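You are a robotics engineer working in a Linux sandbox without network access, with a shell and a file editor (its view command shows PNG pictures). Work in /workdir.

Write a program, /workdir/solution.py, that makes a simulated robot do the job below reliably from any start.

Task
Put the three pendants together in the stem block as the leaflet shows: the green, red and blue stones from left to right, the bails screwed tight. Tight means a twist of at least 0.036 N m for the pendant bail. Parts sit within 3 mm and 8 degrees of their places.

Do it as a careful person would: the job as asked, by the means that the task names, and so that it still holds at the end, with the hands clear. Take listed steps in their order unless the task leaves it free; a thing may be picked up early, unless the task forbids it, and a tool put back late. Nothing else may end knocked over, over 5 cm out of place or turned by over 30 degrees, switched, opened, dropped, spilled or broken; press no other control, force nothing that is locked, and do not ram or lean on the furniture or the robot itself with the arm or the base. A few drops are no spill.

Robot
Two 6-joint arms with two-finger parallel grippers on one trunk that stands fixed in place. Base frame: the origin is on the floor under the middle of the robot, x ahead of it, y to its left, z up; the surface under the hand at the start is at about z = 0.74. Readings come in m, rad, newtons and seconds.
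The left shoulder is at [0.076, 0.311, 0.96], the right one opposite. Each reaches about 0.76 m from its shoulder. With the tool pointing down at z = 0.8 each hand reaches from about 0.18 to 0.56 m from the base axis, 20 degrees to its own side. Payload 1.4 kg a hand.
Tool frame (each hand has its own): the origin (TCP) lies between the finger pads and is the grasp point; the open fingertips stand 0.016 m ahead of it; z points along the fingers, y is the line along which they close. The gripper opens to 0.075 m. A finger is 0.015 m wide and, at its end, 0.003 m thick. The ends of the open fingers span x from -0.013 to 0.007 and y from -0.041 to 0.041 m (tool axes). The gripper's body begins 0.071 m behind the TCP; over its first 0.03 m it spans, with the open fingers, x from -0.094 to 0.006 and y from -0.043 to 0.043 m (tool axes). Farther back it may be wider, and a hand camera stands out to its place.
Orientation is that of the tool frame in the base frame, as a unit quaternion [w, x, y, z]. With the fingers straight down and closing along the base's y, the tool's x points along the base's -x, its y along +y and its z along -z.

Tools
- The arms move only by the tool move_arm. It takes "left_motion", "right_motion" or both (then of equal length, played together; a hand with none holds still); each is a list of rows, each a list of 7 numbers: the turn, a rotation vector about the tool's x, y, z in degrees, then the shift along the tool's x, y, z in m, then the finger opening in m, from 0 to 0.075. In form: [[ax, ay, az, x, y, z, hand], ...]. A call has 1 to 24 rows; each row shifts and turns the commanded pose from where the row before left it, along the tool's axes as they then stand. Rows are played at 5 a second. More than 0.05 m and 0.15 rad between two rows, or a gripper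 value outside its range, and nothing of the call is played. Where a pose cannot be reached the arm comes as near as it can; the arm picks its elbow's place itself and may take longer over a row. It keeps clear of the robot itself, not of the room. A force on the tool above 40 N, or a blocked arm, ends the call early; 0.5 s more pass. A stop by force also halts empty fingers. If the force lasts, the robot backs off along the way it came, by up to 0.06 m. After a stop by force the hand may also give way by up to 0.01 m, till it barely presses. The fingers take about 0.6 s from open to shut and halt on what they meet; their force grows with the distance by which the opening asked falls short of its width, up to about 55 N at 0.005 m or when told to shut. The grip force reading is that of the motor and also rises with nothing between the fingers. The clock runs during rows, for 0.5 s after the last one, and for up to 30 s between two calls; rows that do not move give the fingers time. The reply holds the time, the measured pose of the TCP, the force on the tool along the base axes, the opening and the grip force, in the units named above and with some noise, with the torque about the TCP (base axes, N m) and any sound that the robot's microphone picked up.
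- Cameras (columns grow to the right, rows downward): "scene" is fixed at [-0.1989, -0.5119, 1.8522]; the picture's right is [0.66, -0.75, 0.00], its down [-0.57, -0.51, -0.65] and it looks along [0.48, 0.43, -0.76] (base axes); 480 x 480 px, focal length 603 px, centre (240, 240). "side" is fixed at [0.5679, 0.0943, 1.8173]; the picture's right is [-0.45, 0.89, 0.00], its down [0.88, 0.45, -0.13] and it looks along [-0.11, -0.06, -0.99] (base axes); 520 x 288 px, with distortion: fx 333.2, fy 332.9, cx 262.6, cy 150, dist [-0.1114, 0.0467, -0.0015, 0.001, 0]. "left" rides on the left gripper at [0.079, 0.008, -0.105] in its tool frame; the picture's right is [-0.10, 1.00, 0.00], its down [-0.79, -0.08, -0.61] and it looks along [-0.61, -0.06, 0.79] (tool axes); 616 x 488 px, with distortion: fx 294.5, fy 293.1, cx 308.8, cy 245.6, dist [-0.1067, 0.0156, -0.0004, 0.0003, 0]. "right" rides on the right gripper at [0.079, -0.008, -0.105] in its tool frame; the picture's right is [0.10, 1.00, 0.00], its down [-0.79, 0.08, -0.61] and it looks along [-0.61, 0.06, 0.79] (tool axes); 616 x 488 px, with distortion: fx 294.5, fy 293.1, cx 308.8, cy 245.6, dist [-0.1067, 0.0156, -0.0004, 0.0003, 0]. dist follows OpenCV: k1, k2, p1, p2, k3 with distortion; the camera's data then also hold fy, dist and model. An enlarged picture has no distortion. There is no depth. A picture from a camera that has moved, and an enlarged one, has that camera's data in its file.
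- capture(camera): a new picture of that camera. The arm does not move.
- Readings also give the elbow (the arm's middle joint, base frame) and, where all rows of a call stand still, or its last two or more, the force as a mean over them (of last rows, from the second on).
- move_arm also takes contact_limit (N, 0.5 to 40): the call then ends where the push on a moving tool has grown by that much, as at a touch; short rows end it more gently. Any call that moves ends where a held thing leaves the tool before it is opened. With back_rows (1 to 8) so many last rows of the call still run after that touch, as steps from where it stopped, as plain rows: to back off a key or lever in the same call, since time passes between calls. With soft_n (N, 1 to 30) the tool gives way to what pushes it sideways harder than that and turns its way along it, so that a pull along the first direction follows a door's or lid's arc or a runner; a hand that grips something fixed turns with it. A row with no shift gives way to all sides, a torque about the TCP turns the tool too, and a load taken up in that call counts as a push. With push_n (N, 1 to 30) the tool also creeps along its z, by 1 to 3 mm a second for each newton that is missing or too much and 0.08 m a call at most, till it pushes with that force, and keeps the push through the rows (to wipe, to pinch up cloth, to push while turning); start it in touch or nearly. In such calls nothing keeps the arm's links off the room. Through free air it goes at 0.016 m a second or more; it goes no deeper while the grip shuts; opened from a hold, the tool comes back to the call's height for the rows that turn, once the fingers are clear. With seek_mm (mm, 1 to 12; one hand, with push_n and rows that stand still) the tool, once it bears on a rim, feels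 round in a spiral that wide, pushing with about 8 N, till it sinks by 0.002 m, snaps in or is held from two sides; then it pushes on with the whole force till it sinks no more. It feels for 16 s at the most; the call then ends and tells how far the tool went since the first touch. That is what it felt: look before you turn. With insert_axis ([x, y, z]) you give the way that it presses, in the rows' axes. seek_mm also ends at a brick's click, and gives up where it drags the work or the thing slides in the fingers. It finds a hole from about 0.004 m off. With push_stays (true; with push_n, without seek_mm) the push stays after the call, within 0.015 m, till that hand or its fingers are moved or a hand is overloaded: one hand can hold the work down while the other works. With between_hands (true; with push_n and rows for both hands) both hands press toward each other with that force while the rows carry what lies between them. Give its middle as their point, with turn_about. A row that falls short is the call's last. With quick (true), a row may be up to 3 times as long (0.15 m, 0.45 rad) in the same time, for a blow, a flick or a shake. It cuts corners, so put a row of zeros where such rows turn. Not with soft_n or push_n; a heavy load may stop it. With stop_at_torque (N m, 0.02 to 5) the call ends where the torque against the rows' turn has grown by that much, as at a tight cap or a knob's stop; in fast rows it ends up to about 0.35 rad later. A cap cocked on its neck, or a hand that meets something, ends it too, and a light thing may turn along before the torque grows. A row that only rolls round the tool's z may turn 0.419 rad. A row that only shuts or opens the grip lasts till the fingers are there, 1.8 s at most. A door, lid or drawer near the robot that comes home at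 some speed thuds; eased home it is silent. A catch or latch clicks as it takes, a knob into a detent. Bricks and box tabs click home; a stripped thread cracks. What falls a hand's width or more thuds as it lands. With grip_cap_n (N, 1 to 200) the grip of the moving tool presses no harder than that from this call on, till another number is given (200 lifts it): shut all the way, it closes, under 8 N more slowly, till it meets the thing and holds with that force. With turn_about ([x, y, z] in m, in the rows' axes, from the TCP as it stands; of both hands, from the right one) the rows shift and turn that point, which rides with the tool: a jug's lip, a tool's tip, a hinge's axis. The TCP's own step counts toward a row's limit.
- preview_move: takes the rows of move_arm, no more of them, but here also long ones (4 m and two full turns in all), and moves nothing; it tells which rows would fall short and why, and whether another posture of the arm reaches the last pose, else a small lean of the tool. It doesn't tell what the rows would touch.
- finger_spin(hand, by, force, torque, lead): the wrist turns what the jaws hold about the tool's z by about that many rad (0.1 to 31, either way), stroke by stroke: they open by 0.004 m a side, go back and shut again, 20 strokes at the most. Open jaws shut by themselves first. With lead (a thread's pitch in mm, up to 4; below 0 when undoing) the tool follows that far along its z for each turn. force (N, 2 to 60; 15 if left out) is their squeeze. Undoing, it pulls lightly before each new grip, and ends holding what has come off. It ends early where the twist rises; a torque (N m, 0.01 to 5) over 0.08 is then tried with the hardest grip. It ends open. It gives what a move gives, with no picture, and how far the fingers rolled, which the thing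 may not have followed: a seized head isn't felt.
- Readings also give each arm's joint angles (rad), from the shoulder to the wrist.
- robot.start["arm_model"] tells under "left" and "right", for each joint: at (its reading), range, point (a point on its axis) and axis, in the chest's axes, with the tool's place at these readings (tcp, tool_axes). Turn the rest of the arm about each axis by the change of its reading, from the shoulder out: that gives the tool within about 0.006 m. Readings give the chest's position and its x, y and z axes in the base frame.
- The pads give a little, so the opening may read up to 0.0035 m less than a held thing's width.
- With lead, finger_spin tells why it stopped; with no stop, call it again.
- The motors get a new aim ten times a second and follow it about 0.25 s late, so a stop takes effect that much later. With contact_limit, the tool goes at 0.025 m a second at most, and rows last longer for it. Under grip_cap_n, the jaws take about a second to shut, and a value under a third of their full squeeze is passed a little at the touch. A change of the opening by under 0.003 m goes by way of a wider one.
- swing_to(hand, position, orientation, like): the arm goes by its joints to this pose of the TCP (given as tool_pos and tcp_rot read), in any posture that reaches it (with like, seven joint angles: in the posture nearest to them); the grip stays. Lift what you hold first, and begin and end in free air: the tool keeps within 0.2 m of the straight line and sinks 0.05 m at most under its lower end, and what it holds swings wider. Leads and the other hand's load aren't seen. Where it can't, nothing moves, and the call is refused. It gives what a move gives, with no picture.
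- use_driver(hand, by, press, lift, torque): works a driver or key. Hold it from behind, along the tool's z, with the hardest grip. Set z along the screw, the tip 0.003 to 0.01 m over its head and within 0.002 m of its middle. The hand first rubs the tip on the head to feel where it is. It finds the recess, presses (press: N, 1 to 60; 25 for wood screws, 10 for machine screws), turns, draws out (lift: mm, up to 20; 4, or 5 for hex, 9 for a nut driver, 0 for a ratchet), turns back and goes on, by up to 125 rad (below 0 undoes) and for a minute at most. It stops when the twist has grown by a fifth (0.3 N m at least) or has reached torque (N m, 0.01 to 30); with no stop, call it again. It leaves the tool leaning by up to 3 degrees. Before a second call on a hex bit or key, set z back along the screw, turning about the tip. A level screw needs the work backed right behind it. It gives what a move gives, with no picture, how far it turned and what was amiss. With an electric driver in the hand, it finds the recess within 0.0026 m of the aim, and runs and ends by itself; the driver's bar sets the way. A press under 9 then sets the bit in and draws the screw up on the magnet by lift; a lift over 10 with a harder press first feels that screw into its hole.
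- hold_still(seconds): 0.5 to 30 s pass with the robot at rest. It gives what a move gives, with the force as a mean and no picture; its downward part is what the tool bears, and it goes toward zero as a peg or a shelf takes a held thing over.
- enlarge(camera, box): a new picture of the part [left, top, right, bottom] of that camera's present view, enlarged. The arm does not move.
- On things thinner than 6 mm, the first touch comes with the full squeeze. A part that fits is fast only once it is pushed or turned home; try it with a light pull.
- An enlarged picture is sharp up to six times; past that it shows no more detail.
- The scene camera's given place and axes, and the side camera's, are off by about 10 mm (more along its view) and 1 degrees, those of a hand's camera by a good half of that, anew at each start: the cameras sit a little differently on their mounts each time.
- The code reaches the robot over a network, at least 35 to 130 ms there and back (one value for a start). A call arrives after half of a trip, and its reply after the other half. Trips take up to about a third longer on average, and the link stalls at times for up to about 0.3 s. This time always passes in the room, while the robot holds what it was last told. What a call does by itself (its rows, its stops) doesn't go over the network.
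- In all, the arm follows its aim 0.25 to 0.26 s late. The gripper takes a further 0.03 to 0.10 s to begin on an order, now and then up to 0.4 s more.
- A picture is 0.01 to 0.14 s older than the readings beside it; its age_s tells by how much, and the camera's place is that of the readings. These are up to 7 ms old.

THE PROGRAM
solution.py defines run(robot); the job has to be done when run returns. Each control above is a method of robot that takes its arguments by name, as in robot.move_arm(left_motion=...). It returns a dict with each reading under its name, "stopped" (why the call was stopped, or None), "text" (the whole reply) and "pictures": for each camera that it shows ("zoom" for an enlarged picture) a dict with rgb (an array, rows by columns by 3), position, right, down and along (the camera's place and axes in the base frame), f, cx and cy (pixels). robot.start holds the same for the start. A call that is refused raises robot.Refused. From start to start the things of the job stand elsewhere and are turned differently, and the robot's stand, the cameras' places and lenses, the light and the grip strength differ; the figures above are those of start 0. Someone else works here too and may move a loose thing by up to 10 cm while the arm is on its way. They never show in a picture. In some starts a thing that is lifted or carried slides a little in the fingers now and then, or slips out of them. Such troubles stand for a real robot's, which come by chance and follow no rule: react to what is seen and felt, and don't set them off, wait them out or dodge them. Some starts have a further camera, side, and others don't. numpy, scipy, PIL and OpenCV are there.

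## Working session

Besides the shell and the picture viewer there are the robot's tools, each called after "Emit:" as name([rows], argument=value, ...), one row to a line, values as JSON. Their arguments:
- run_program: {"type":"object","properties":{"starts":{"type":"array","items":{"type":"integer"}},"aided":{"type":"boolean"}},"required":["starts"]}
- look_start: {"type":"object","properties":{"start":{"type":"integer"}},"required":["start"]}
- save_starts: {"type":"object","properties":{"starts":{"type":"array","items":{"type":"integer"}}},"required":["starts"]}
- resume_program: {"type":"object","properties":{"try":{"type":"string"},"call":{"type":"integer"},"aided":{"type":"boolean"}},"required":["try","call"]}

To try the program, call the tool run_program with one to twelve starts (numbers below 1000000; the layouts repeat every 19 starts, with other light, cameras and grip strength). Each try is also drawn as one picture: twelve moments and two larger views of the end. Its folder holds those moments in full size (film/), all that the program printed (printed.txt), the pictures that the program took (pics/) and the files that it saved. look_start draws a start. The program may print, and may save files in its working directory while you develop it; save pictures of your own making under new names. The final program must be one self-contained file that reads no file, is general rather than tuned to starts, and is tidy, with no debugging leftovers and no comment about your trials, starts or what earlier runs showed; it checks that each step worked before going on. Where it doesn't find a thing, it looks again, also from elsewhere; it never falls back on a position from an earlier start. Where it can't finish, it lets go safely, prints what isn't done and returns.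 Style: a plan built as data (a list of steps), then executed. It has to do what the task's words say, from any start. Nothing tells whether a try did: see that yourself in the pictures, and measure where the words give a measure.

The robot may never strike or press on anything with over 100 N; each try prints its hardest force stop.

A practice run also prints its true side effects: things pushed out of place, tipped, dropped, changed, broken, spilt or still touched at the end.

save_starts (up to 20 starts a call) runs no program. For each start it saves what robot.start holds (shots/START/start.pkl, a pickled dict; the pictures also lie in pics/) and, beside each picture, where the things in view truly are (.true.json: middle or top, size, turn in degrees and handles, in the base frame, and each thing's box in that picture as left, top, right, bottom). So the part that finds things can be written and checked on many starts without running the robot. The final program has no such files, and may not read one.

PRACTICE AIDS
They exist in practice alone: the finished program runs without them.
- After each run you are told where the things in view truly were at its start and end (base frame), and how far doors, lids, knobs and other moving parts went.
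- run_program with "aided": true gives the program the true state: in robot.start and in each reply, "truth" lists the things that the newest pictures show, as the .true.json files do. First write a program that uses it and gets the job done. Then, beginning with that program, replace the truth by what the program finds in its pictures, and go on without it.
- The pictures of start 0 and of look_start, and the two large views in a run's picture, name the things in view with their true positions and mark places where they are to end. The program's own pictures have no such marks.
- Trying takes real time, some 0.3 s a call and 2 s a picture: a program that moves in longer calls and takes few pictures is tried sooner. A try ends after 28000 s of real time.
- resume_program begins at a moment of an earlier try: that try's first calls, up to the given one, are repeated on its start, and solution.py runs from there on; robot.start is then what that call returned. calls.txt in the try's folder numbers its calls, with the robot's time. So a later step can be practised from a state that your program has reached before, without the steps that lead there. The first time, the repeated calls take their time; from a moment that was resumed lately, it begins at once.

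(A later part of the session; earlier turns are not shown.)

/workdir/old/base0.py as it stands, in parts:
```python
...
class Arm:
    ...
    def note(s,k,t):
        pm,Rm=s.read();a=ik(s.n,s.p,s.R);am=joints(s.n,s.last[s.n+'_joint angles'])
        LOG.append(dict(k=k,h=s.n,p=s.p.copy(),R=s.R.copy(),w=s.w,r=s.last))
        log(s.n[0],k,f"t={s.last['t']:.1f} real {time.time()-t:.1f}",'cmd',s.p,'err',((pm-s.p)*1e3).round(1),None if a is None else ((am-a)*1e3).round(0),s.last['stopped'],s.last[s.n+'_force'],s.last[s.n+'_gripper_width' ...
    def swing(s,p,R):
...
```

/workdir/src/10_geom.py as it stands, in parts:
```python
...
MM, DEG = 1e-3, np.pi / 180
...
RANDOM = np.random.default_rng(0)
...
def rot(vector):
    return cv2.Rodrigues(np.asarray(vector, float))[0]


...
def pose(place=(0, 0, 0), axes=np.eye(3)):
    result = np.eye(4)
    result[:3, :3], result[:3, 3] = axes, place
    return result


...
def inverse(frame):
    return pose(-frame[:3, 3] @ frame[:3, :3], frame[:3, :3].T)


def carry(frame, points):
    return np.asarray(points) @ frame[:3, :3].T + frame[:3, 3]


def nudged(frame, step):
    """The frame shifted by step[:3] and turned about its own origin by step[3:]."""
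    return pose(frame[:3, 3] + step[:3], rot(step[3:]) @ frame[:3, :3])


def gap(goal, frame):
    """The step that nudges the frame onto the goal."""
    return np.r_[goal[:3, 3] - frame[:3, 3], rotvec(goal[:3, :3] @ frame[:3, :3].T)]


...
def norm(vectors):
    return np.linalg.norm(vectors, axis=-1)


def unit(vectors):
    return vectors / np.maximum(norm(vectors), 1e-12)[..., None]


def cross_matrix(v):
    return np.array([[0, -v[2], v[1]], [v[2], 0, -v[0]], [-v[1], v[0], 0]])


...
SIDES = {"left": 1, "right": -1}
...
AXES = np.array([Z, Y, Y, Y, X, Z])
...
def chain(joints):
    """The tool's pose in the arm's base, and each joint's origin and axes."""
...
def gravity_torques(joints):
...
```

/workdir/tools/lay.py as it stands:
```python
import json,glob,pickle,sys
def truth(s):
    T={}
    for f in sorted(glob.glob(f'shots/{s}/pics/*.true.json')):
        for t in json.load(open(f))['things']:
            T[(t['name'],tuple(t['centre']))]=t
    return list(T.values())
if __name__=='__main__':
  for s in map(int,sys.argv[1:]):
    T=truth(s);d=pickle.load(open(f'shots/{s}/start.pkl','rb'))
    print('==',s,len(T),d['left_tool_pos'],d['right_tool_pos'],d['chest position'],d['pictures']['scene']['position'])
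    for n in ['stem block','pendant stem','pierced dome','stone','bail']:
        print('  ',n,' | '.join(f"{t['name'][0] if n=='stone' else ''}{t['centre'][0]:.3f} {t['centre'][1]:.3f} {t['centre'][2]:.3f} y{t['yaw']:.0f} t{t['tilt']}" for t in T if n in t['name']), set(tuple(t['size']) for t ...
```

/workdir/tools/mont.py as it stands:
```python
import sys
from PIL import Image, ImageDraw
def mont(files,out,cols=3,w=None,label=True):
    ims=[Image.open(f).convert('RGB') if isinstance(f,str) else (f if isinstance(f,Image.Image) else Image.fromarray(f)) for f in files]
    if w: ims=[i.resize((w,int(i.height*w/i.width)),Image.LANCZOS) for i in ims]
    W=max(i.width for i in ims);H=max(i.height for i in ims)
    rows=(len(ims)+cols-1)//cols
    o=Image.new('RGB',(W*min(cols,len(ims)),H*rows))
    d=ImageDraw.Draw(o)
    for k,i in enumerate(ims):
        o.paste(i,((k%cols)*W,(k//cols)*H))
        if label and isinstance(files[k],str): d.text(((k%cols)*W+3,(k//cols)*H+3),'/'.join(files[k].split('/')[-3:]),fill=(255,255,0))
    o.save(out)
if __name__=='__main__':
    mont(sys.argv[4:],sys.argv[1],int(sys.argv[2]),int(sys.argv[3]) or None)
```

View /workdir/tmp/m.png

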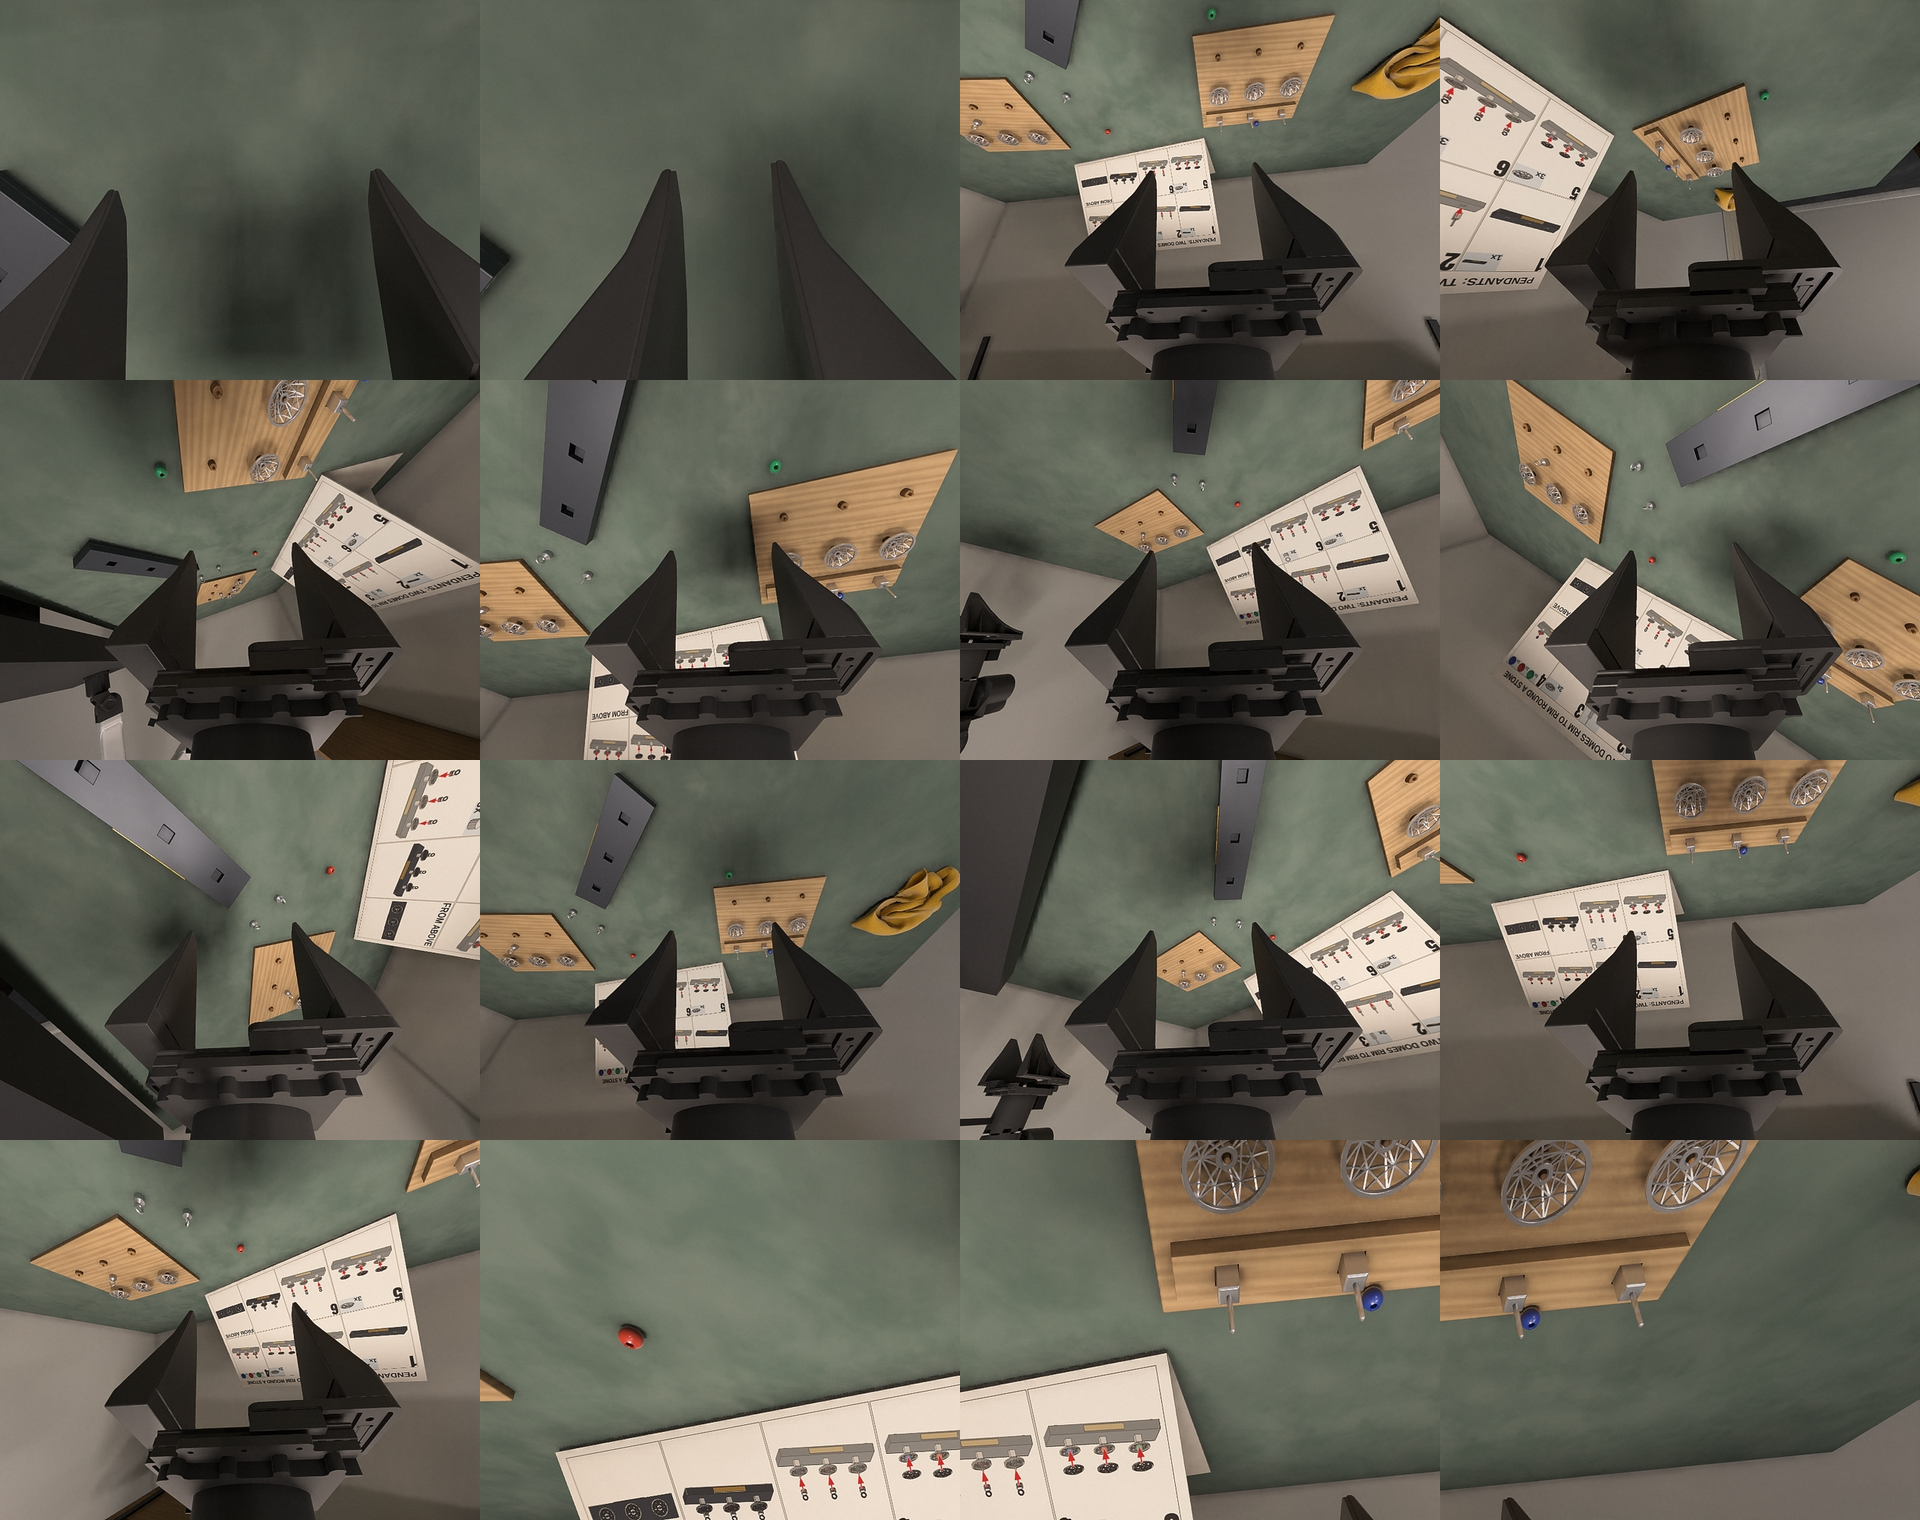

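```bash
cd /workdir && cat > src/20_shapes.py <<'EOF'

# ---------------------------------------------------------------- shapes (written in mm)

def box(length, width, bottom, top, x=0.0, y=0.0):
    corners = itertools.product((x - length / 2, x + length / 2), (y - width / 2, y + width / 2), (bottom, top))
    return np.array(list(corners)) * MM


def lathe(*profile, sides=40):
    """The points of a solid of revolution about z, from (radius, height) pairs."""
    angles = np.arange(sides) * 2 * np.pi / sides
    return np.array([(r * np.cos(a), r * np.sin(a), z) for r, z in profile for a in angles]) * MM


@dataclass(frozen=True, eq=False)
class Shape:
    solids: list            # convex pieces that make up the silhouette
    upper_marks: list = ()  # flat figures seen from +z
    lower_marks: list = ()  # flat figures seen from -z
    cue: tuple = None       # how the inside differs from the outside, in tones; None for any way


TABLE = 0.74
BOARD_TOP, BLOCK_TOP, PITCH = 9, 20, 70
SLOTS = (-PITCH, 0, PITCH)
BOARD = Shape([box(220, 200, 0, BOARD_TOP)], [box(220, 200, BOARD_TOP, BOARD_TOP)], cue=(0, 1, -.5))
BLOCK = Shape([box(220, 55, 0, BLOCK_TOP)],
              [box(220, 55, BLOCK_TOP, BLOCK_TOP)] + [box(13, 13, BLOCK_TOP, BLOCK_TOP, x) for x in SLOTS], cue=(-.2, 1, 1))

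FINGER = dict(xf=6.2, zt=15.5, xb=-4., k=1.05, d0=2., z1=14., d1=3., z2=-10., d2=7.3, d3=23.5, xo=5., gap=0.)


def finger_solids(opening):
    """Both fingers in the tool frame, each as a tip and a root."""
    f = FINGER
    pad = [(f["xf"], 0, f["zt"]), (f["xb"], 0, f["zt"]), (f["xf"], 0, -50), (f["xb"] - 65 * f["k"], 0, -50)]
    tip = pad + [(f["xo"], f["d0"], f["zt"] + 1), (f["xo"], f["d1"], f["z1"]), (f["xo"], f["d2"], f["z2"])]
    root = pad + [(f["xo"], f["d2"], f["z2"]), (f["xo"], f["d3"], -50)]
    return [(np.array(piece) * MM + (opening + f["gap"] * MM) / 2 * Y) * (1, sign, 1) for sign in (1, -1) for piece in (tip, root)]


HAND_BODY = box(108, 136, -100, -50, x=-42)

EOF
cat > src/30_vision.py <<'EOF'

# ---------------------------------------------------------------- fitting a shape to a picture

class Cone:
    """The rays from the camera that meet a convex solid."""

    def __init__(self, points):
        rays = unit(points)
        middle = unit(rays.mean(0))
        across = unit(np.cross(middle, X if abs(middle[0]) < .8 else Y))
        flat = rays @ np.c_[across, np.cross(middle, across)] / np.maximum(rays @ middle, .02)[:, None]
        self.starts = points[cv2.convexHull((1e3 * flat).astype(np.float32), returnPoints=False)[:, 0]]
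        self.ends = np.roll(self.starts, -1, 0)
        self.normals = unit(np.cross(self.ends, self.starts))
        self.distance = norm(points.mean(0))

    def covers(self, points, margin):
        return (unit(points) @ self.normals.T < margin).all(-1)

    def border(self, spacing):
        """Evenly spread points of the outline, with its outward normals in the picture."""
        marks = np.r_[0, np.cumsum(norm(unit(self.ends) - unit(self.starts)))]
        at = np.interp(np.arange(spacing / 2, marks[-1], spacing), marks, np.arange(len(marks)))
        edge = np.minimum(at.astype(int), len(self.starts) - 1)
        points = self.starts[edge] + (at - edge)[:, None] * (self.ends - self.starts)[edge]
        return points, unit(self.normals[edge, :2])


@dataclass
class Fit:
    frame: np.ndarray        # the shape's pose in the camera frame
    information: np.ndarray  # what the picture tells about a nudge of that pose
    pull: np.ndarray         # the information times the nudge that the picture alone asks for
    support: float           # the share of the outline that lies on an edge
    surprise: float          # the distance from the expected pose, in standard deviations


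class View:
    """An undistorted picture from a hand camera, with the arm's readings at that moment."""

    def __init__(self, picture, side, reading):
        self.side, self.reading = side, reading
        self.rgb = np.asarray(picture["rgb"], np.float32)
        self.size = np.array(self.rgb.shape[1::-1])
        self.focal, self.centre = picture["f"], np.array([picture["cx"], picture["cy"]]) - .5
        red, green, blue = np.moveaxis(np.log(self.rgb + 12), 2, 0)
        self.tones = np.dstack([(red + green + blue) / 3, 2.5 * (red - green), 2.5 * (blue - green)])

    def project(self, points):
        return points[..., :2] / np.maximum(points[..., 2:], 1e-4) * self.focal + self.centre

    def rays(self, pixels):
        flat = (np.asarray(pixels) - self.centre) / self.focal
        return np.concatenate([flat, np.ones_like(flat[..., :1])], -1)

    def shows(self, points, border=5):
        pixels = self.project(points)
        return (points[..., 2] > .02) & ((pixels > border) & (pixels < self.size - 1 - border)).all(-1)

    @staticmethod
    def sample(image, pixels):
        return cv2.remap(image, pixels.astype(np.float32), None, cv2.INTER_LINEAR, borderMode=cv2.BORDER_REPLICATE)

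    def outline(self, shape, frame, hidden, most=160):
        """The visible points of a shape's edges in the camera frame, their normals, and which are silhouette."""
        eye = inverse(frame)[:3, 3]
        marks = [m for m in shape.upper_marks if unit(eye - m.mean(0))[2] > .15]
        marks += [m for m in shape.lower_marks if unit(eye - m.mean(0))[2] < -.15]
        solids = [Cone(carry(frame, solid)) for solid in shape.solids]
        pieces = []
        for cone in solids + [Cone(carry(frame, mark)) for mark in marks]:
            points, normals = cone.border(3 / self.focal)
            keep, outer = self.shows(points), cone in solids
            inside = np.zeros(len(points), bool)
            for other in solids:
                if other is not cone:
                    inside |= other.covers(points, -.5 / self.focal)
            keep &= ~inside if outer else inside
            pieces.append(np.c_[points, normals, np.full(len(points), outer)][keep])
        found = np.concatenate(pieces)
        found = found[~hidden(found[:, :3])]
        found = found[np.linspace(0, len(found) - 1, min(most, len(found))).astype(int)]
        return found[:, :3], found[:, 3:5], found[:, 5] > 0

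    def motion(self, points, frame):
        """How the points move in the picture with a nudge of the frame."""
        flat = np.concatenate([np.broadcast_to(np.eye(2), (len(points), 2, 2)),
                               -(points[:, :2] / points[:, 2:])[..., None]], 2) * (self.focal / points[:, 2, None, None])
        return np.concatenate([flat, np.cross((points - frame[:3, 3])[:, None], flat)], 2)

    def nearest_edges(self, pixels, normals, reach):
        """For each pixel, the way along its normal to the best edge, and whether there is one."""
        ways = np.arange(-np.ceil(reach) - 3, np.ceil(reach) + 3.1, .5)
        lines = pixels[:, None] + ways[:, None] * normals[:, None]
        along = (normals[:, ::-1] * (1, -1))[:, None]
        colours = sum(self.sample(self.rgb, lines + k * along) for k in (-2, -1, 0, 1, 2)) / 5
        slope = 2 * norm(gaussian_filter1d(colours, 1.6, axis=1, order=1))
        before, here, after = slope[:, 5:-7], slope[:, 6:-6], slope[:, 7:-5]
        peaks = (here >= before) & (here > after) & (here > 2 + .02 * colours[:, 6:-6].mean(2))
        best = np.arange(len(pixels)), (peaks * np.sqrt(here) * np.exp(-(ways[6:-6] / reach) ** 2)).argmax(1)
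        fine = .25 * (before - after)[best] / np.minimum((before - 2 * here + after)[best], -1e-6)
        return ways[6:-6][best[1]] + np.clip(fine, -.25, .25), peaks[best]

    def contrast(self, shape, pixels, normals, outer, width):
        """How well each of several outlines, given by their pixels, parts unlike tones."""
        tones = cv2.GaussianBlur(self.tones, None, max(.8, width / 2))
        step = self.sample(tones, pixels - width * normals) - self.sample(tones, pixels + width * normals)
        change = norm(step)
        if shape.cue is not None:
            change = np.where(outer, step @ unit(np.array(shape.cue)), change * (width < 2.5) / 2)
        return (change / (np.abs(change) + .25)).mean(-1)

    def search(self, shape, frame, root, hidden, count=900):
        """The best pose among those that the belief allows, by a cloud of guesses that narrows."""
        guesses = 1.4 * RANDOM.standard_normal((count, 6))
        best, width = np.zeros(6), None
        for _ in range(9):
            at = nudged(frame, root @ best)
            points, normals, outer = self.outline(shape, at, hidden, 90)
            if len(points) < 8:
                break
            motion = self.motion(points, at) @ root
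            across = np.einsum("pi,pij->pj", normals, motion)
            width = max(1.2, min(12.0, np.sqrt((across ** 2).sum(1).mean()) / 2.5) if width is None else width / 1.6)
            pixels = self.project(points) + ((guesses - best) @ motion.reshape(-1, 6).T).reshape(count, -1, 2)
            merit = self.contrast(shape, pixels, normals, outer, width) - .002 * norm(guesses) ** 2
            leaders = guesses[np.argsort(-merit)[:count // 30]]
            settled = width == 1.2 and np.abs(across @ (leaders[0] - best)).mean() < 1
            best = leaders[0]
            if settled:
                break
            spread = np.linalg.cholesky(np.linalg.inv(2 * np.eye(6) + 3 * across.T @ across / len(points) / width ** 2))
            guesses = np.repeat(leaders, 30, 0) + RANDOM.standard_normal((count, 6)) @ spread.T
            guesses[::30] = leaders
        return best

    def fit(self, shape, frame, covariance, hidden):
        """Fit a shape that is expected at a pose with some covariance; None if too little of it is in view."""
        values, vectors = np.linalg.eigh(covariance)
        root = vectors * np.sqrt(np.maximum(values, 1e-14))
        guess = self.search(shape, frame, root, hidden)
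        for reach in (3.5, 2.5, 2.0):
            at = nudged(frame, root @ guess)
            points, normals, _ = self.outline(shape, at, hidden)
            if len(points) < 12:
                return None
            scatter = np.hypot(.35, .08 * MM * self.focal / points[:, 2])
            ways, found = self.nearest_edges(self.project(points), normals, reach * max(1, 1.5 * scatter.mean()))
            across = np.einsum("pi,pij->pj", normals, self.motion(points, at))
            slopes, change = across @ root, np.zeros(6)
            for softness in (4, 3, 2, 1.5, 1.5):
                misses = (ways - slopes @ change) / scatter
                weights = found / (1 + (misses / softness) ** 2) ** 2 / scatter ** 2 * min(1, 40 / len(points))
                change = np.linalg.solve(np.eye(6) + slopes.T * weights @ slopes, slopes.T @ (weights * ways) - guess)
            guess = guess + change
        misses = ways - slopes @ change
        return Fit(nudged(frame, root @ guess), across.T * weights @ across, across.T @ (weights * misses),
                   np.mean(found & (np.abs(misses) < 2.5 * scatter)), norm(guess))

EOF
cat > src/40_belief.py <<'EOF'

# ---------------------------------------------------------------- what is where

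@dataclass
class Reading:
    """An arm as its motors tell it."""
    joints: np.ndarray
    lead: np.ndarray  # how far the commanded angles are ahead of the read ones
    opening: float

    def gains(self):
        """How offsets, sag, lag and slack add to the read angles."""
        return np.hstack([np.eye(6), np.diag(gravity_torques(self.joints)),
                          np.diag(np.clip(self.lead, -.01, .01)), np.eye(6)])


def spread(shift, turn):
    """Standard deviations of a pose, from mm and degrees (one value, or one for each axis)."""
    return np.r_[np.broadcast_to(shift, 3) * MM, np.broadcast_to(turn, 3) * DEG]


SLACK = np.array([2, 1.2, 1.2, 1.5, 2.5, 2.5]) * 1e-3
JOINT_ERRORS = np.r_[np.zeros(6), 0, .001, 0, .005, .005, 0, -.4, 0, 0, 0, -.1, 0, np.zeros(6)]
JOINT_SPREAD = np.r_[np.full(6, .045), 0, .003, .005, .015, .015, .015, np.full(6, .15), SLACK]


class Belief:
    """A Kalman filter over the arms' joint errors and over poses that hang from one another."""

    def __init__(self):
        self.values, self.parents, self.slots, self.readings = {}, {}, {}, {}
        self.covariance = np.zeros((0, 0))

    def put(self, name, value, deviations, parent=None):
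        """Set an entry anew, forgetting what was known of it."""
        if name not in self.slots:
            size = len(self.covariance)
            self.slots[name] = np.arange(size, size + len(deviations))
            self.covariance = np.pad(self.covariance, (0, len(deviations)))
        self.values[name], self.parents[name] = value, parent
        self.covariance[self.slots[name]] = self.covariance[:, self.slots[name]] = 0
        self.loosen(name, deviations)

    def loosen(self, name, deviations):
        self.covariance[self.slots[name], self.slots[name]] += deviations ** 2

    def read(self, side, reading):
        """Take an arm's new reading; a joint that has moved has new slack."""
        name = side, "joints"
        kept = np.exp(-np.abs(reading.joints - self.readings.get(side, reading).joints) / .02 - .005)
        slack = self.slots[name][-6:]
        self.values[name] = self.values[name] * np.r_[np.ones(18), kept]
        self.covariance[slack] *= kept[:, None]
        self.covariance[:, slack] *= kept
        self.covariance[slack, slack] += (1 - kept ** 2) * SLACK ** 2
        self.readings[side] = reading

    def trace(self, name):
        """An entry's pose in the world, and the twist of that pose for each unknown."""
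        if name is None:
            return np.eye(4), np.zeros((6, len(self.covariance)))
        frame, twists = self.trace(self.parents[name])
        value = self.values[name]
        if value.ndim == 1:
            reading = self.readings[name[0]]
            gains = reading.gains()
            tool, origins, turns = chain(reading.joints + gains @ value)
            axes = np.einsum("jab,jb->ja", turns, AXES) @ frame[:3, :3].T
            twists[:, self.slots[name]] = np.c_[np.cross(carry(frame, origins), axes), axes].T @ gains
            return frame @ tool, twists
        axes, frame = frame[:3, :3], frame @ value
        twists[:, self.slots[name]] = np.block([[axes, cross_matrix(frame[:3, 3]) @ axes], [np.zeros((3, 3)), axes]])
        return frame, twists

    def frame(self, name):
        return self.trace(name)[0]

    def relative(self, name, viewer):
        """An entry's pose in the viewer's frame, and the nudge of that pose for each unknown."""
        (frame, twists), (eye, eye_twists) = self.trace(name), self.trace(viewer)
        shift, turn = np.split(twists - eye_twists, 2)
        return inverse(eye) @ frame, np.r_[eye[:3, :3].T @ (shift - cross_matrix(frame[:3, 3]) @ turn), eye[:3, :3].T @ turn]

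    def expect(self, name, viewer):
        frame, slopes = self.relative(name, viewer)
        return frame, slopes @ self.covariance @ slopes.T

    def absorb(self, name, viewer, fit):
        """Take in a fitted pose."""
        start, change = dict(self.values), np.zeros(len(self.covariance))
        for _ in range(3):
            frame, slopes = self.relative(name, viewer)
            shared = self.covariance @ slopes.T
            gain = shared @ np.linalg.inv(np.eye(6) + fit.information @ slopes @ shared)
            change = gain @ (fit.information @ (gap(fit.frame, frame) + slopes @ change) + fit.pull)
            for key, value in start.items():
                step = change[self.slots[key]]
                self.values[key] = value + step if value.ndim == 1 else nudged(value, step)
        self.covariance = self.covariance - gain @ fit.information @ shared.T
        self.covariance = (self.covariance + self.covariance.T) / 2


def arm_base(side):
    return pose((.06, .3 * SIDES[side], .96))


def camera_mount(side):
    along, right = unit(np.array([-.6091, -.0598 * SIDES[side], .7909])), np.array([-.0977 * SIDES[side], .9952, 0])
    right = unit(right - along * (right @ along))
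    return pose((.0792, .0076 * SIDES[side], -.1047), np.c_[right, np.cross(along, right), along])

EOF
cat > tools/dev.py <<'EOF'
import glob,sys,pickle,json,types
sys.path[:0]=['/workdir/tools']
from mont import mont
from lay import truth
import numpy as np
np.set_printoptions(precision=2,suppress=True,linewidth=200)
def load(upto='99'):
    m=types.ModuleType('sol');sys.modules['sol']=m
    for f in sorted(glob.glob('/workdir/src/*.py')):
        if f.split('/')[-1][:2]<=upto: exec(compile(open(f).read(),f,'exec'),m.__dict__)
    return m
EOF
cat > tmp/fing.py <<'EOF'
import sys;sys.path.insert(0,'tools')
from dev import *
S=load('40');globals().update({k:v for k,v in S.__dict__.items() if not k.startswith('__')})
none=lambda p:np.zeros(len(p),bool)
def draw(v,items,k=2):
    im=cv2.resize(v.rgb.astype(np.uint8),None,fx=k,fy=k,interpolation=cv2.INTER_CUBIC)
    for pts,col in items:
        for u in v.project(pts): cv2.circle(im,tuple(np.round(((u+.5)*k-.5)*16).astype(int).tolist()),16,col,-1,cv2.LINE_AA,4)
    return im
if __name__=='__main__':
  D=[];ims=[]
  for st in (0,2,4,5,6,8,10,13):
    s0,L=pickle.load(open(f'runs/012_start{st}/log.pkl','rb'))
    for h in SIDES:
        B=Belief();B.put('tool',np.eye(4),np.zeros(6));B.put('cam',camera_mount(h),spread(5,.6),'tool');vs=[]
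        for e in [e for e in L if e['h']==h and e['tag']=='finger']:
            v=View(e['c'],h,None);w=e['r'][h+'_gripper_width'];sh=Shape(finger_solids(w),cue=(-1,.5,.5))
            T,C=B.expect('tool','cam');hid=lambda p:carry(inverse(T),p)[:,2]<-.04
            t=time.time();f=v.fit(sh,T,C,hid);t=time.time()-t;B.absorb('tool','cam',f);vs.append((v,w))
            print(st,h,w,round(f.support,2),round(f.surprise,1),gap(B.values['cam'],camera_mount(h))*1e3,round(t,2))
            if st in(2,13) and h=='left': ims.append(draw(v,[(v.outline(sh,T,hid)[0],(255,0,0)),(v.outline(sh,f.frame,hid)[0],(255,255,0))]))
        D.append((h,B.values['cam'],vs))
  mont(ims,'tmp/m.png',2,900)
EOF
python tmp/fing.py
```

```text
0 left 0.075 0.44 2.1 [-9.5   1.89  1.22 -4.85 -4.44  1.44] 0.09
0 left 0.0198 0.52 1.0 [ -8.59   1.51   1.81  -6.74 -12.73  -0.31] 0.02
0 right 0.075 0.4 3.3 [  1.12   1.74   0.34 -22.12   7.35  24.95] 0.07
0 right 0.0199 0.24 1.4 [  1.26   0.65   0.41 -26.27   5.29  19.1 ] 0.02
2 left 0.075 0.43 2.9 [ 9.51  4.79 -9.26 -2.93  4.39  3.75] 0.07
2 left 0.0201 0.49 1.0 [ 9.73  4.24 -9.14 -5.4   2.61  1.26] 0.03
2 right 0.075 0.46 1.7 [ 4.08 -4.58  3.74 -2.39  7.63 -3.97] 0.08
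2 right 0.0203 0.6 1.4 [ 4.61 -3.25  3.88  4.17  4.59  1.95] 0.03
4 left 0.0749 0.44 1.7 [ -1.45   3.54   5.44 -10.69   2.31  -1.  ] 0.07
4 left 0.0198 0.54 1.1 [ -1.39   3.74   5.55 -10.44   1.15   0.6 ] 0.02
4 right 0.0749 0.48 2.0 [ 2.44  2.75  4.27 -7.03  5.95 14.26] 0.08
4 right 0.0201 0.18 0.6 [ 2.32  2.46  4.1  -7.73  7.45 12.31] 0.02
5 left 0.075 0.45 3.5 [-13.48   2.15  10.67  -3.63   1.02  -0.95] 0.07
5 left 0.0198 0.51 1.6 [-12.77   0.72  11.   -12.14  -5.06  -6.78] 0.02
5 right 0.075 0.39 3.1 [  1.18  -6.42   3.88 -12.38  11.98  22.51] 0.09
5 right 0.0198 0.29 1.4 [  0.64  -7.67   3.64 -17.45  15.82  15.94] 0.02
6 left 0.075 0.41 2.2 [-9.96 -1.41  3.18 -4.9  -1.84  2.33] 0.08
6 left 0.0199 0.54 1.4 [-10.08  -0.24   3.2    2.25  -0.14   6.09] 0.02
6 right 0.075 0.49 4.2 [ -3.79   4.33  11.06 -24.76  -1.3   25.68] 0.07
6 right 0.0194 0.15 0.1 [ -3.83   4.38  11.02 -24.41  -0.85  25.84] 0.02
8 left 0.075 0.45 1.4 [ 5.51  2.7  -1.07 -2.63  1.38 -5.32] 0.09
8 left 0.0196 0.58 0.7 [ 5.81  2.18 -0.92 -4.55 -1.27 -8.37] 0.02
8 right 0.075 0.41 3.5 [ 1.01  0.74 13.44 -9.51  5.16 20.39] 0.07
8 right 0.0204 0.25 2.1 [  0.94  -0.96  13.35 -15.81   5.12  10.35] 0.03
10 left 0.0749 0.46 2.1 [  8.17  -1.63  -0.19 -11.87  -2.86   3.87] 0.08
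10 left 0.0198 0.62 1.2 [ 8.61 -0.97  0.23 -8.39 -7.65  5.89] 0.02
10 right 0.0749 0.51 3.8 [  4.85  -1.13   1.95 -19.49  12.76  30.06] 0.09
10 right 0.0195 0.14 1.0 [  4.93  -1.75   1.91 -21.06  11.66  26.26] 0.02
13 left 0.075 0.44 1.0 [-0.78 -2.07 -3.25 -2.88 -0.84 -5.59] 0.07
13 left 0.0196 0.51 1.0 [-0.36 -1.48 -2.88  0.93 -4.24 -4.5 ] 0.02
13 right 0.075 0.47 3.5 [ -3.25   2.23   9.81 -17.33   1.77  22.72] 0.08
13 right 0.0199 0.14 1.2 [ -3.12   1.2   10.01 -22.33   0.11  17.51] 0.02
```

View /workdir/tmp/m.png

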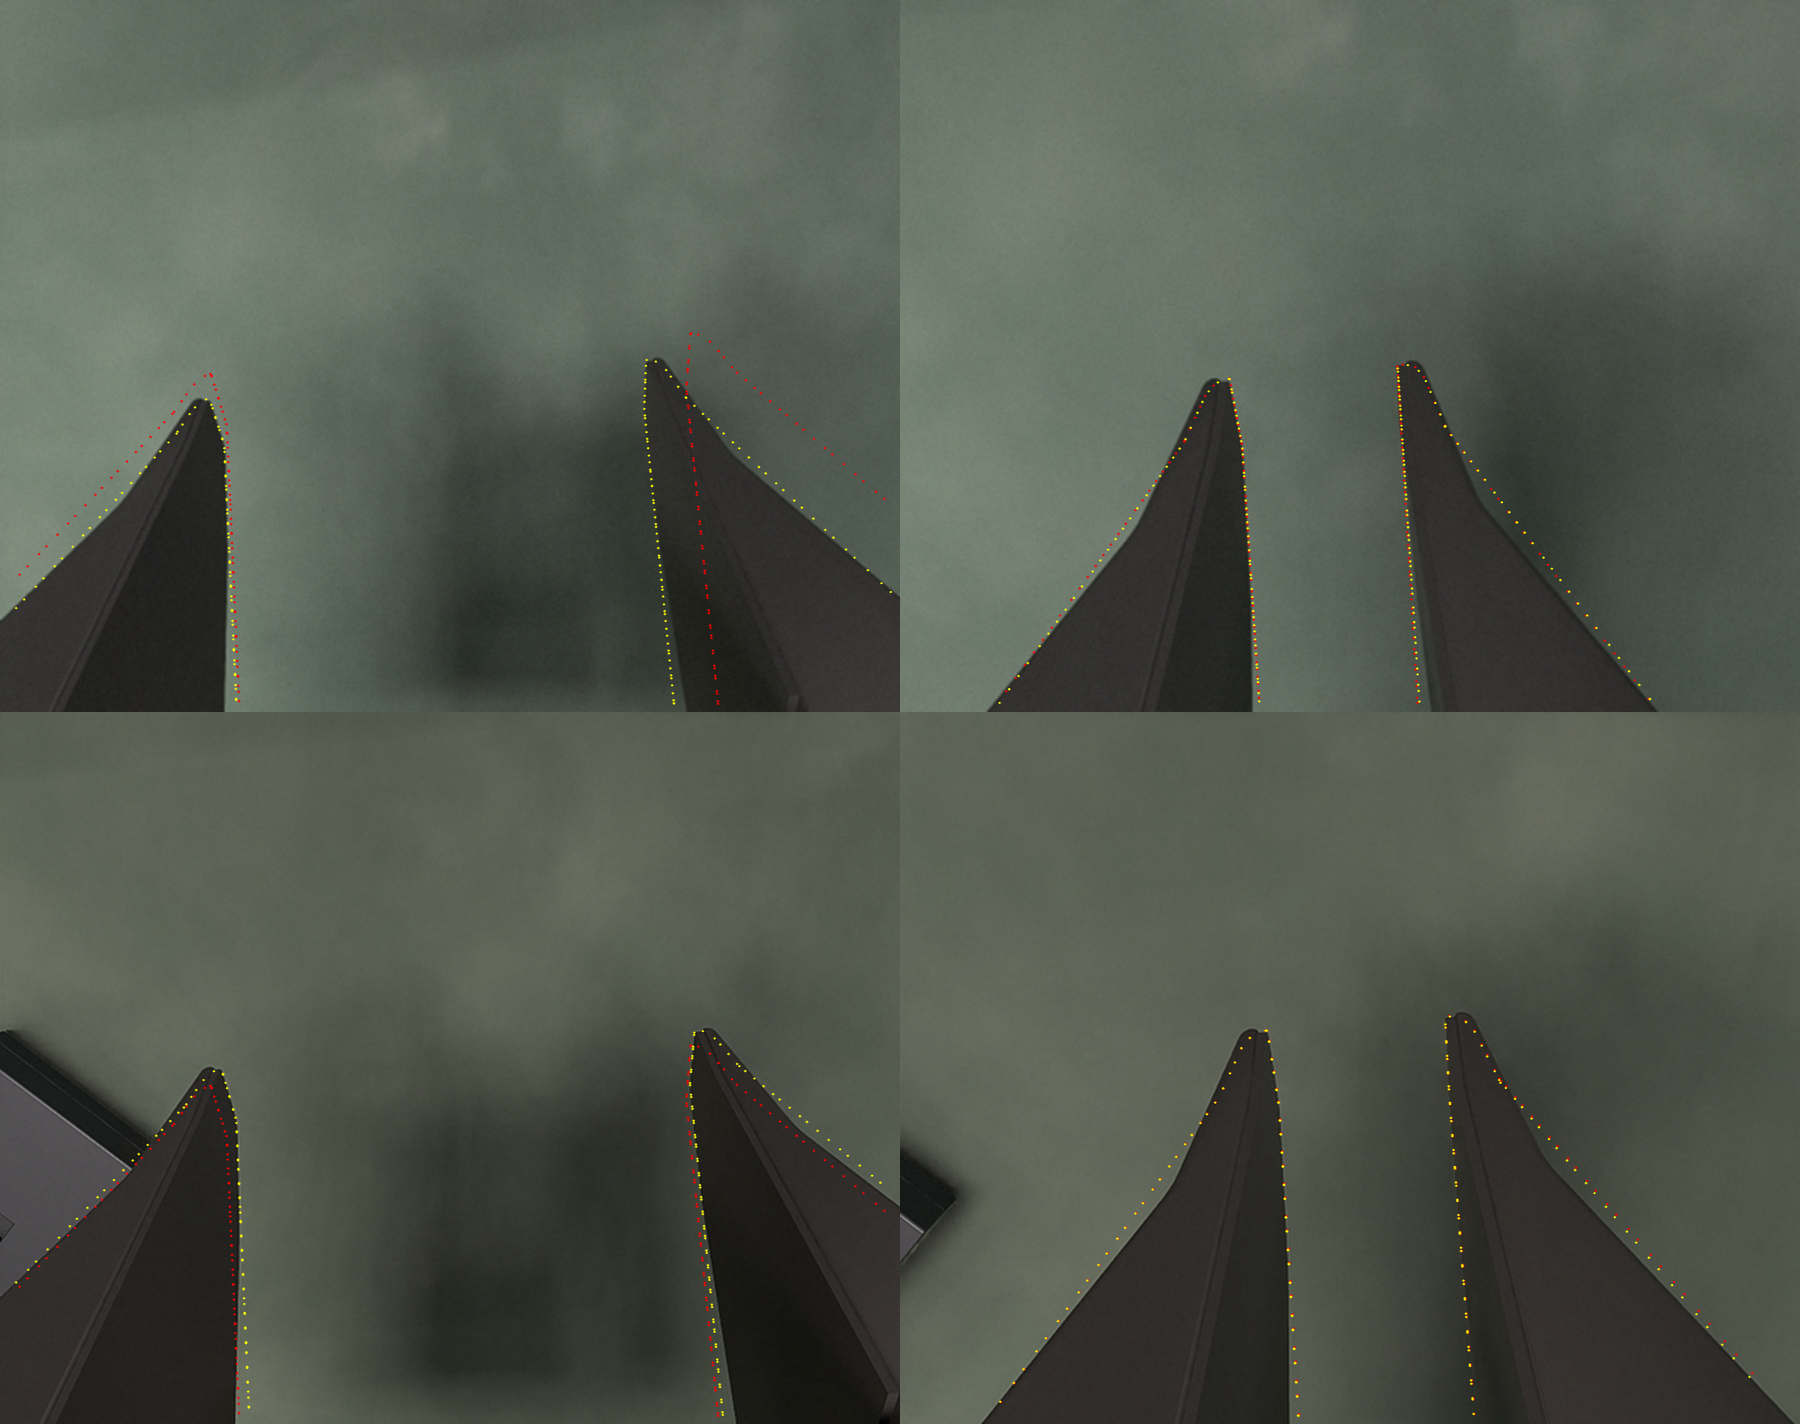

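```bash
cd /workdir && cat > tmp/fing2.py <<'EOF'
import sys;sys.path.insert(0,'tmp')
from fing import *
from scipy.optimize import least_squares
P0=dict(xb=-4.,zp=-4.,xbp=-24.,xbb=-72.,di=2.,d0=2.2,z0=16.3,d1=3.3,z1=15.,z2=-10.,d2=7.3,d3=23.5,xo=5.,xo2=5.,xo3=5.,gap=0.,xf3=6.2)
SG=dict(xb=1,zp=5,xbp=5,xbb=5,di=3,d0=1,z0=1,d1=1,z1=1,z2=3,d2=2,d3=3,xo=1,xo2=1,xo3=1,gap=.5,xf3=.3)
def solids(f,w):
    xf,zt=6.2,15.5
    pad=[(xf,0,zt),(f['xb'],0,zt),(xf,0,f['zp']),(f['xbp'],0,f['zp']),(f['xf3'],f['di'],-50),(f['xbb'],f['di'],-50),(f['xo'],f['d0'],f['z0']),(f['xo'],f['d1'],f['z1']),(f['xo2'],f['d2'],f['z2'])]
    root=[(f['xo2'],f['d2'],f['z2']),(f['xo3'],f['d3'],-50),(5,f['di']+2,-50),(-50,f['d3'],-50)]
    return [(np.array(p)*MM+(w+f['gap']*MM)/2*Y)*(1,s,1) for s in(1,-1) for p in(pad,root)]
def sd(f,w,cam,rays):
    T=inverse(cam);return np.min([(rays@Cone(carry(T,s)).normals.T).max(1) for s in solids(f,w)],0)
D=[]
for st in (0,2,4,5,6,8,10,13):
    s0,L=pickle.load(open(f'runs/012_start{st}/log.pkl','rb'))
    for h in SIDES:
        B=Belief();B.put('tool',np.eye(4),np.zeros(6));B.put('cam',camera_mount(h),spread(6,.3),'tool');vs=[]
        for e in [e for e in L if e['h']==h and e['tag']=='finger']:
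            v=View(e['c'],h,None);w=round(e['r'][h+'_gripper_width']/.005)*.005;sh=Shape(solids(P0,w),cue=(-1,.5,.5))
            T,C=B.expect('tool','cam');hid=lambda p:carry(inverse(T),p)[:,2]<-.04
            if not vs: B.absorb('tool','cam',v.fit(sh,T,C,hid))
            vs.append((v,w))
        D.append((h,B.values['cam'],vs,st))
keys=list(P0);x=np.r_[[P0[k] for k in keys],np.concatenate([np.r_[gap(c,camera_mount(h))*1e3,0,0] for h,c,_,_ in D])];n=len(keys)
x0=np.r_[x[:n],np.zeros(8*len(D))];sg=np.r_[[SG[k] for k in keys],np.tile([6,6,6,10,10,10,.1,.2],len(D))]
def un(x): return dict(zip(keys,x[:n])),[(nudged(camera_mount(d[0]),x[n+8*i:n+8*i+6]*1e-3),x[n+8*i+6:n+8*i+8]*1e-3) for i,d in enumerate(D)]
for reach in(10,5,3):
    f,cams=un(x);R=[]
    for d,(c,dw) in zip(D,cams):
        rr=[]
        for v,w in d[2]:
            p,nr,_=v.outline(Shape(solids(f,w)),inverse(c),lambda p:carry(c,p)[:,2]<-.04,400);u=v.project(p);wy,ok=v.nearest_edges(u,nr,reach);rr.append(unit(v.rays((u+wy[:,None]*nr)[ok])))
        R.append(rr)
    def parts(x):
        f,cams=un(x);return [np.concatenate([sd(f,w+e,c,r)*v.focal/1.0 for (v,w),r,e in zip(d[2],rr,dw)]) for d,(c,dw),rr in zip(D,cams,R)]
    def res(x):
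        r=np.concatenate(parts(x));s=reach/6;return np.r_[np.sign(r)*s*np.sqrt(np.log1p((r/s)**2)),(x-x0)/sg]
    ps=parts(x);sp=np.zeros((sum(map(len,ps))+len(x),len(x)),bool);k=0
    for i,p in enumerate(ps): sp[k:k+len(p),:n]=1;sp[k:k+len(p),n+8*i:n+8*i+8]=1;k+=len(p)
    sp[k:]=np.eye(len(x))
    from scipy.optimize._numdiff import approx_derivative
    x=least_squares(res,x,jac=lambda x:approx_derivative(res,x,'2-point',abs_step=1e-3,sparsity=sp).toarray(),max_nfev=12,x_scale=sg).x
    r=np.concatenate(parts(x));print(reach,np.median(abs(r)),np.percentile(abs(r),90),{k:round(float(v),2) for k,v in un(x)[0].items()})
M=x[n:].reshape(-1,8);print(M);print(M[0::2].mean(0),M[1::2].mean(0),M.std(0))
pickle.dump({(d[3],d[0]):m for d,m in zip(D,M)},open('tmp/mounts.pkl','wb'))
EOF
time python tmp/fing2.py
```

```text
10 0.1352370319586344 0.8496522513006752 {'xb': -4.25, 'zp': 2.67, 'xbp': -15.97, 'xbb': -58.02, 'di': 2.04, 'd0': 1.85, 'z0': 16.16, 'd1': 2.98, 'z1': 15.08, 'z2': -11.6, 'd2': 7.49, 'd3': 23.53, 'xo': 6.46, 'xo2': 7.02, 'xo3': 7.28, 'gap': 0.04, 'xf3': 4.32}
5 0.10663702962447807 0.49176769219386673 {'xb': -3.98, 'zp': 2.43, 'xbp': -15.8, 'xbb': -58.04, 'di': 2.16, 'd0': 1.98, 'z0': 16.09, 'd1': 2.98, 'z1': 15.07, 'z2': -11.77, 'd2': 7.58, 'd3': 23.42, 'xo': 6.67, 'xo2': 7.28, 'xo3': 7.86, 'gap': -0.0, 'xf3': 4.15}
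3 0.08979604736023605 0.3903924485403312 {'xb': -3.97, 'zp': 2.28, 'xbp': -15.91, 'xbb': -58.9, 'di': 2.32, 'd0': 2.01, 'z0': 16.14, 'd1': 2.98, 'z1': 15.1, 'z2': -11.79, 'd2': 7.59, 'd3': 23.42, 'xo': 6.71, 'xo2': 7.25, 'xo3': 7.79, 'gap': -0.04, 'xf3': 4.38}
[[ -7.32   1.58   1.54  -6.05  -8.19  -0.45   0.03  -0.13]
 [  4.23   1.71  -4.18  -2.08  -5.56  12.86   0.02   0.06]
 [ 10.98   5.61  -8.66   0.77  -2.28   7.06   0.     0.16]
 [  6.75  -4.4    5.4    2.9  -15.47  -9.    -0.02   0.31]
 [ -0.16   4.91   5.93   0.32  -2.59  -1.02   0.02  -0.14]
 [  5.98   2.38  -1.3   20.45 -11.61  -6.63   0.01   0.27]
 [-11.51   0.78  10.89 -10.97  -4.04  -8.07   0.03   0.01]
 [  4.53  -7.27   0.59   3.3   -4.46   8.55   0.    -0.1 ]
 [ -8.33  -0.41   3.79   2.86  -8.95   2.71   0.02  -0.07]
 [ -1.14   3.57   4.71   0.01  -7.13   5.58   0.03  -0.39]
 [  7.2    1.8   -0.31  -5.95 -10.27 -10.6    0.01  -0.37]
 [  2.88  -1.24   9.91   1.15  -2.79  -0.82   0.01   0.45]
 [ 10.46  -0.46   0.41  -3.92  -8.96   5.5    0.01  -0.15]
 [  9.38  -4.76  -2.79  -6.22 -14.46  -3.7    0.02  -0.37]
 [  2.16  -1.71  -1.66   1.02 -20.41  -7.32   0.01  -0.35]
 [ -0.69   0.63   3.52   4.9   -5.53  -2.8    0.01  -0.03]]
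[ 0.44  1.51  1.49 -2.74 -8.21 -1.52  0.02 -0.13] [ 3.99 -1.17  1.98  3.05 -8.38  0.5   0.01  0.02] [6.53 3.38 4.93 6.72 5.   6.77 0.01 0.25]
real	0m29.627s
user	0m38.757s
sys	0m0.349s
```

```bash
cd /workdir && python - <<'EOF'
import re
s=open('tmp/fing2.py').read()
s=s.replace("gap=0.,xf3=6.2)","pit=0.,xf3=6.2)").replace("gap=.5,xf3=.3)","pit=30,xf3=2)")
s=s.replace("(np.array(p)*MM+(w+f['gap']*MM)/2*Y)","(((np.array(p)-(xf,0,zt))@rot(f['pit']*1e-3*Y)+(xf,0,zt))*MM+w/2*Y)").replace("[6,6,6,10,10,10,.1,.2]","[6,6,6,5,5,5,.05,.25]")
s+="\nfor p in solids(un(x)[0],0)[:2]: print((p*1e3).round(2).tolist())\n"
s=s.replace("print(M);","")
open('tmp/fing2.py','w').write(s)
EOF
python tmp/fing2.py | tail -4
cat > tmp/tones.py <<'EOF'
import sys;sys.path.insert(0,'tmp')
from fing import *
ims=[]
for st in (0,2,4,5,6,8,10,13):
    s0,L=pickle.load(open(f'runs/012_start{st}/log.pkl','rb'))
    for h in ('left','right')[st%4//2:][:1]:
        e=[e for e in L if e['h']==h and e['tag']=='wide0'][0];v=View(e['c'],h,None)
        t=cv2.GaussianBlur(v.tones,None,1).reshape(-1,3)
        im=np.zeros((488,616,3),np.uint8)+20
        for k in range(-3,4): cv2.line(im,(308+100*k,0),(308+100*k,488),(60,60,60));cv2.line(im,(0,150+100*k),(616,150+100*k),(60,60,60))
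        im[np.clip(150-100*t[:,2],0,487).astype(int),np.clip(308+100*t[:,1],0,615).astype(int)]=np.clip(e['c']['rgb'].reshape(-1,3)*1.3,0,255)
        ims+=[e['c']['rgb'],im]
mont(ims,'tmp/m.png',4,480)
EOF
python tmp/tones.py
```

```text
3 0.07468243629989543 0.3438916363380868 {'xb': -4.18, 'zp': 1.71, 'xbp': -16.55, 'xbb': -61.99, 'di': 2.94, 'd0': 2.03, 'z0': 16.17, 'd1': 2.99, 'z1': 15.09, 'z2': -11.79, 'd2': 7.62, 'd3': 23.41, 'xo': 6.61, 'xo2': 7.04, 'xo3': 7.46, 'pit': -3.89, 'xf3': -0.43}
[-0.56  1.48  0.89 -2.81 -0.26 -1.88  0.   -0.18] [ 3.   -1.16  1.35  3.04 -0.42  0.68  0.   -0.02] [6.52 3.38 4.98 6.69 4.83 6.67 0.   0.25]
[[6.2, 0.0, 15.5], [-4.18, 0.0, 15.54], [6.15, 0.0, 1.71], [-16.61, 0.0, 1.8], [-0.69, 2.94, -49.97], [-62.25, 2.94, -49.73], [6.62, 2.03, 16.17], [6.61, 2.99, 15.08], [6.93, 7.62, -11.8]]
[[6.93, 7.62, -11.8], [7.21, 23.41, -50.0], [4.75, 4.94, -49.99], [-50.25, 23.41, -49.78]]
```

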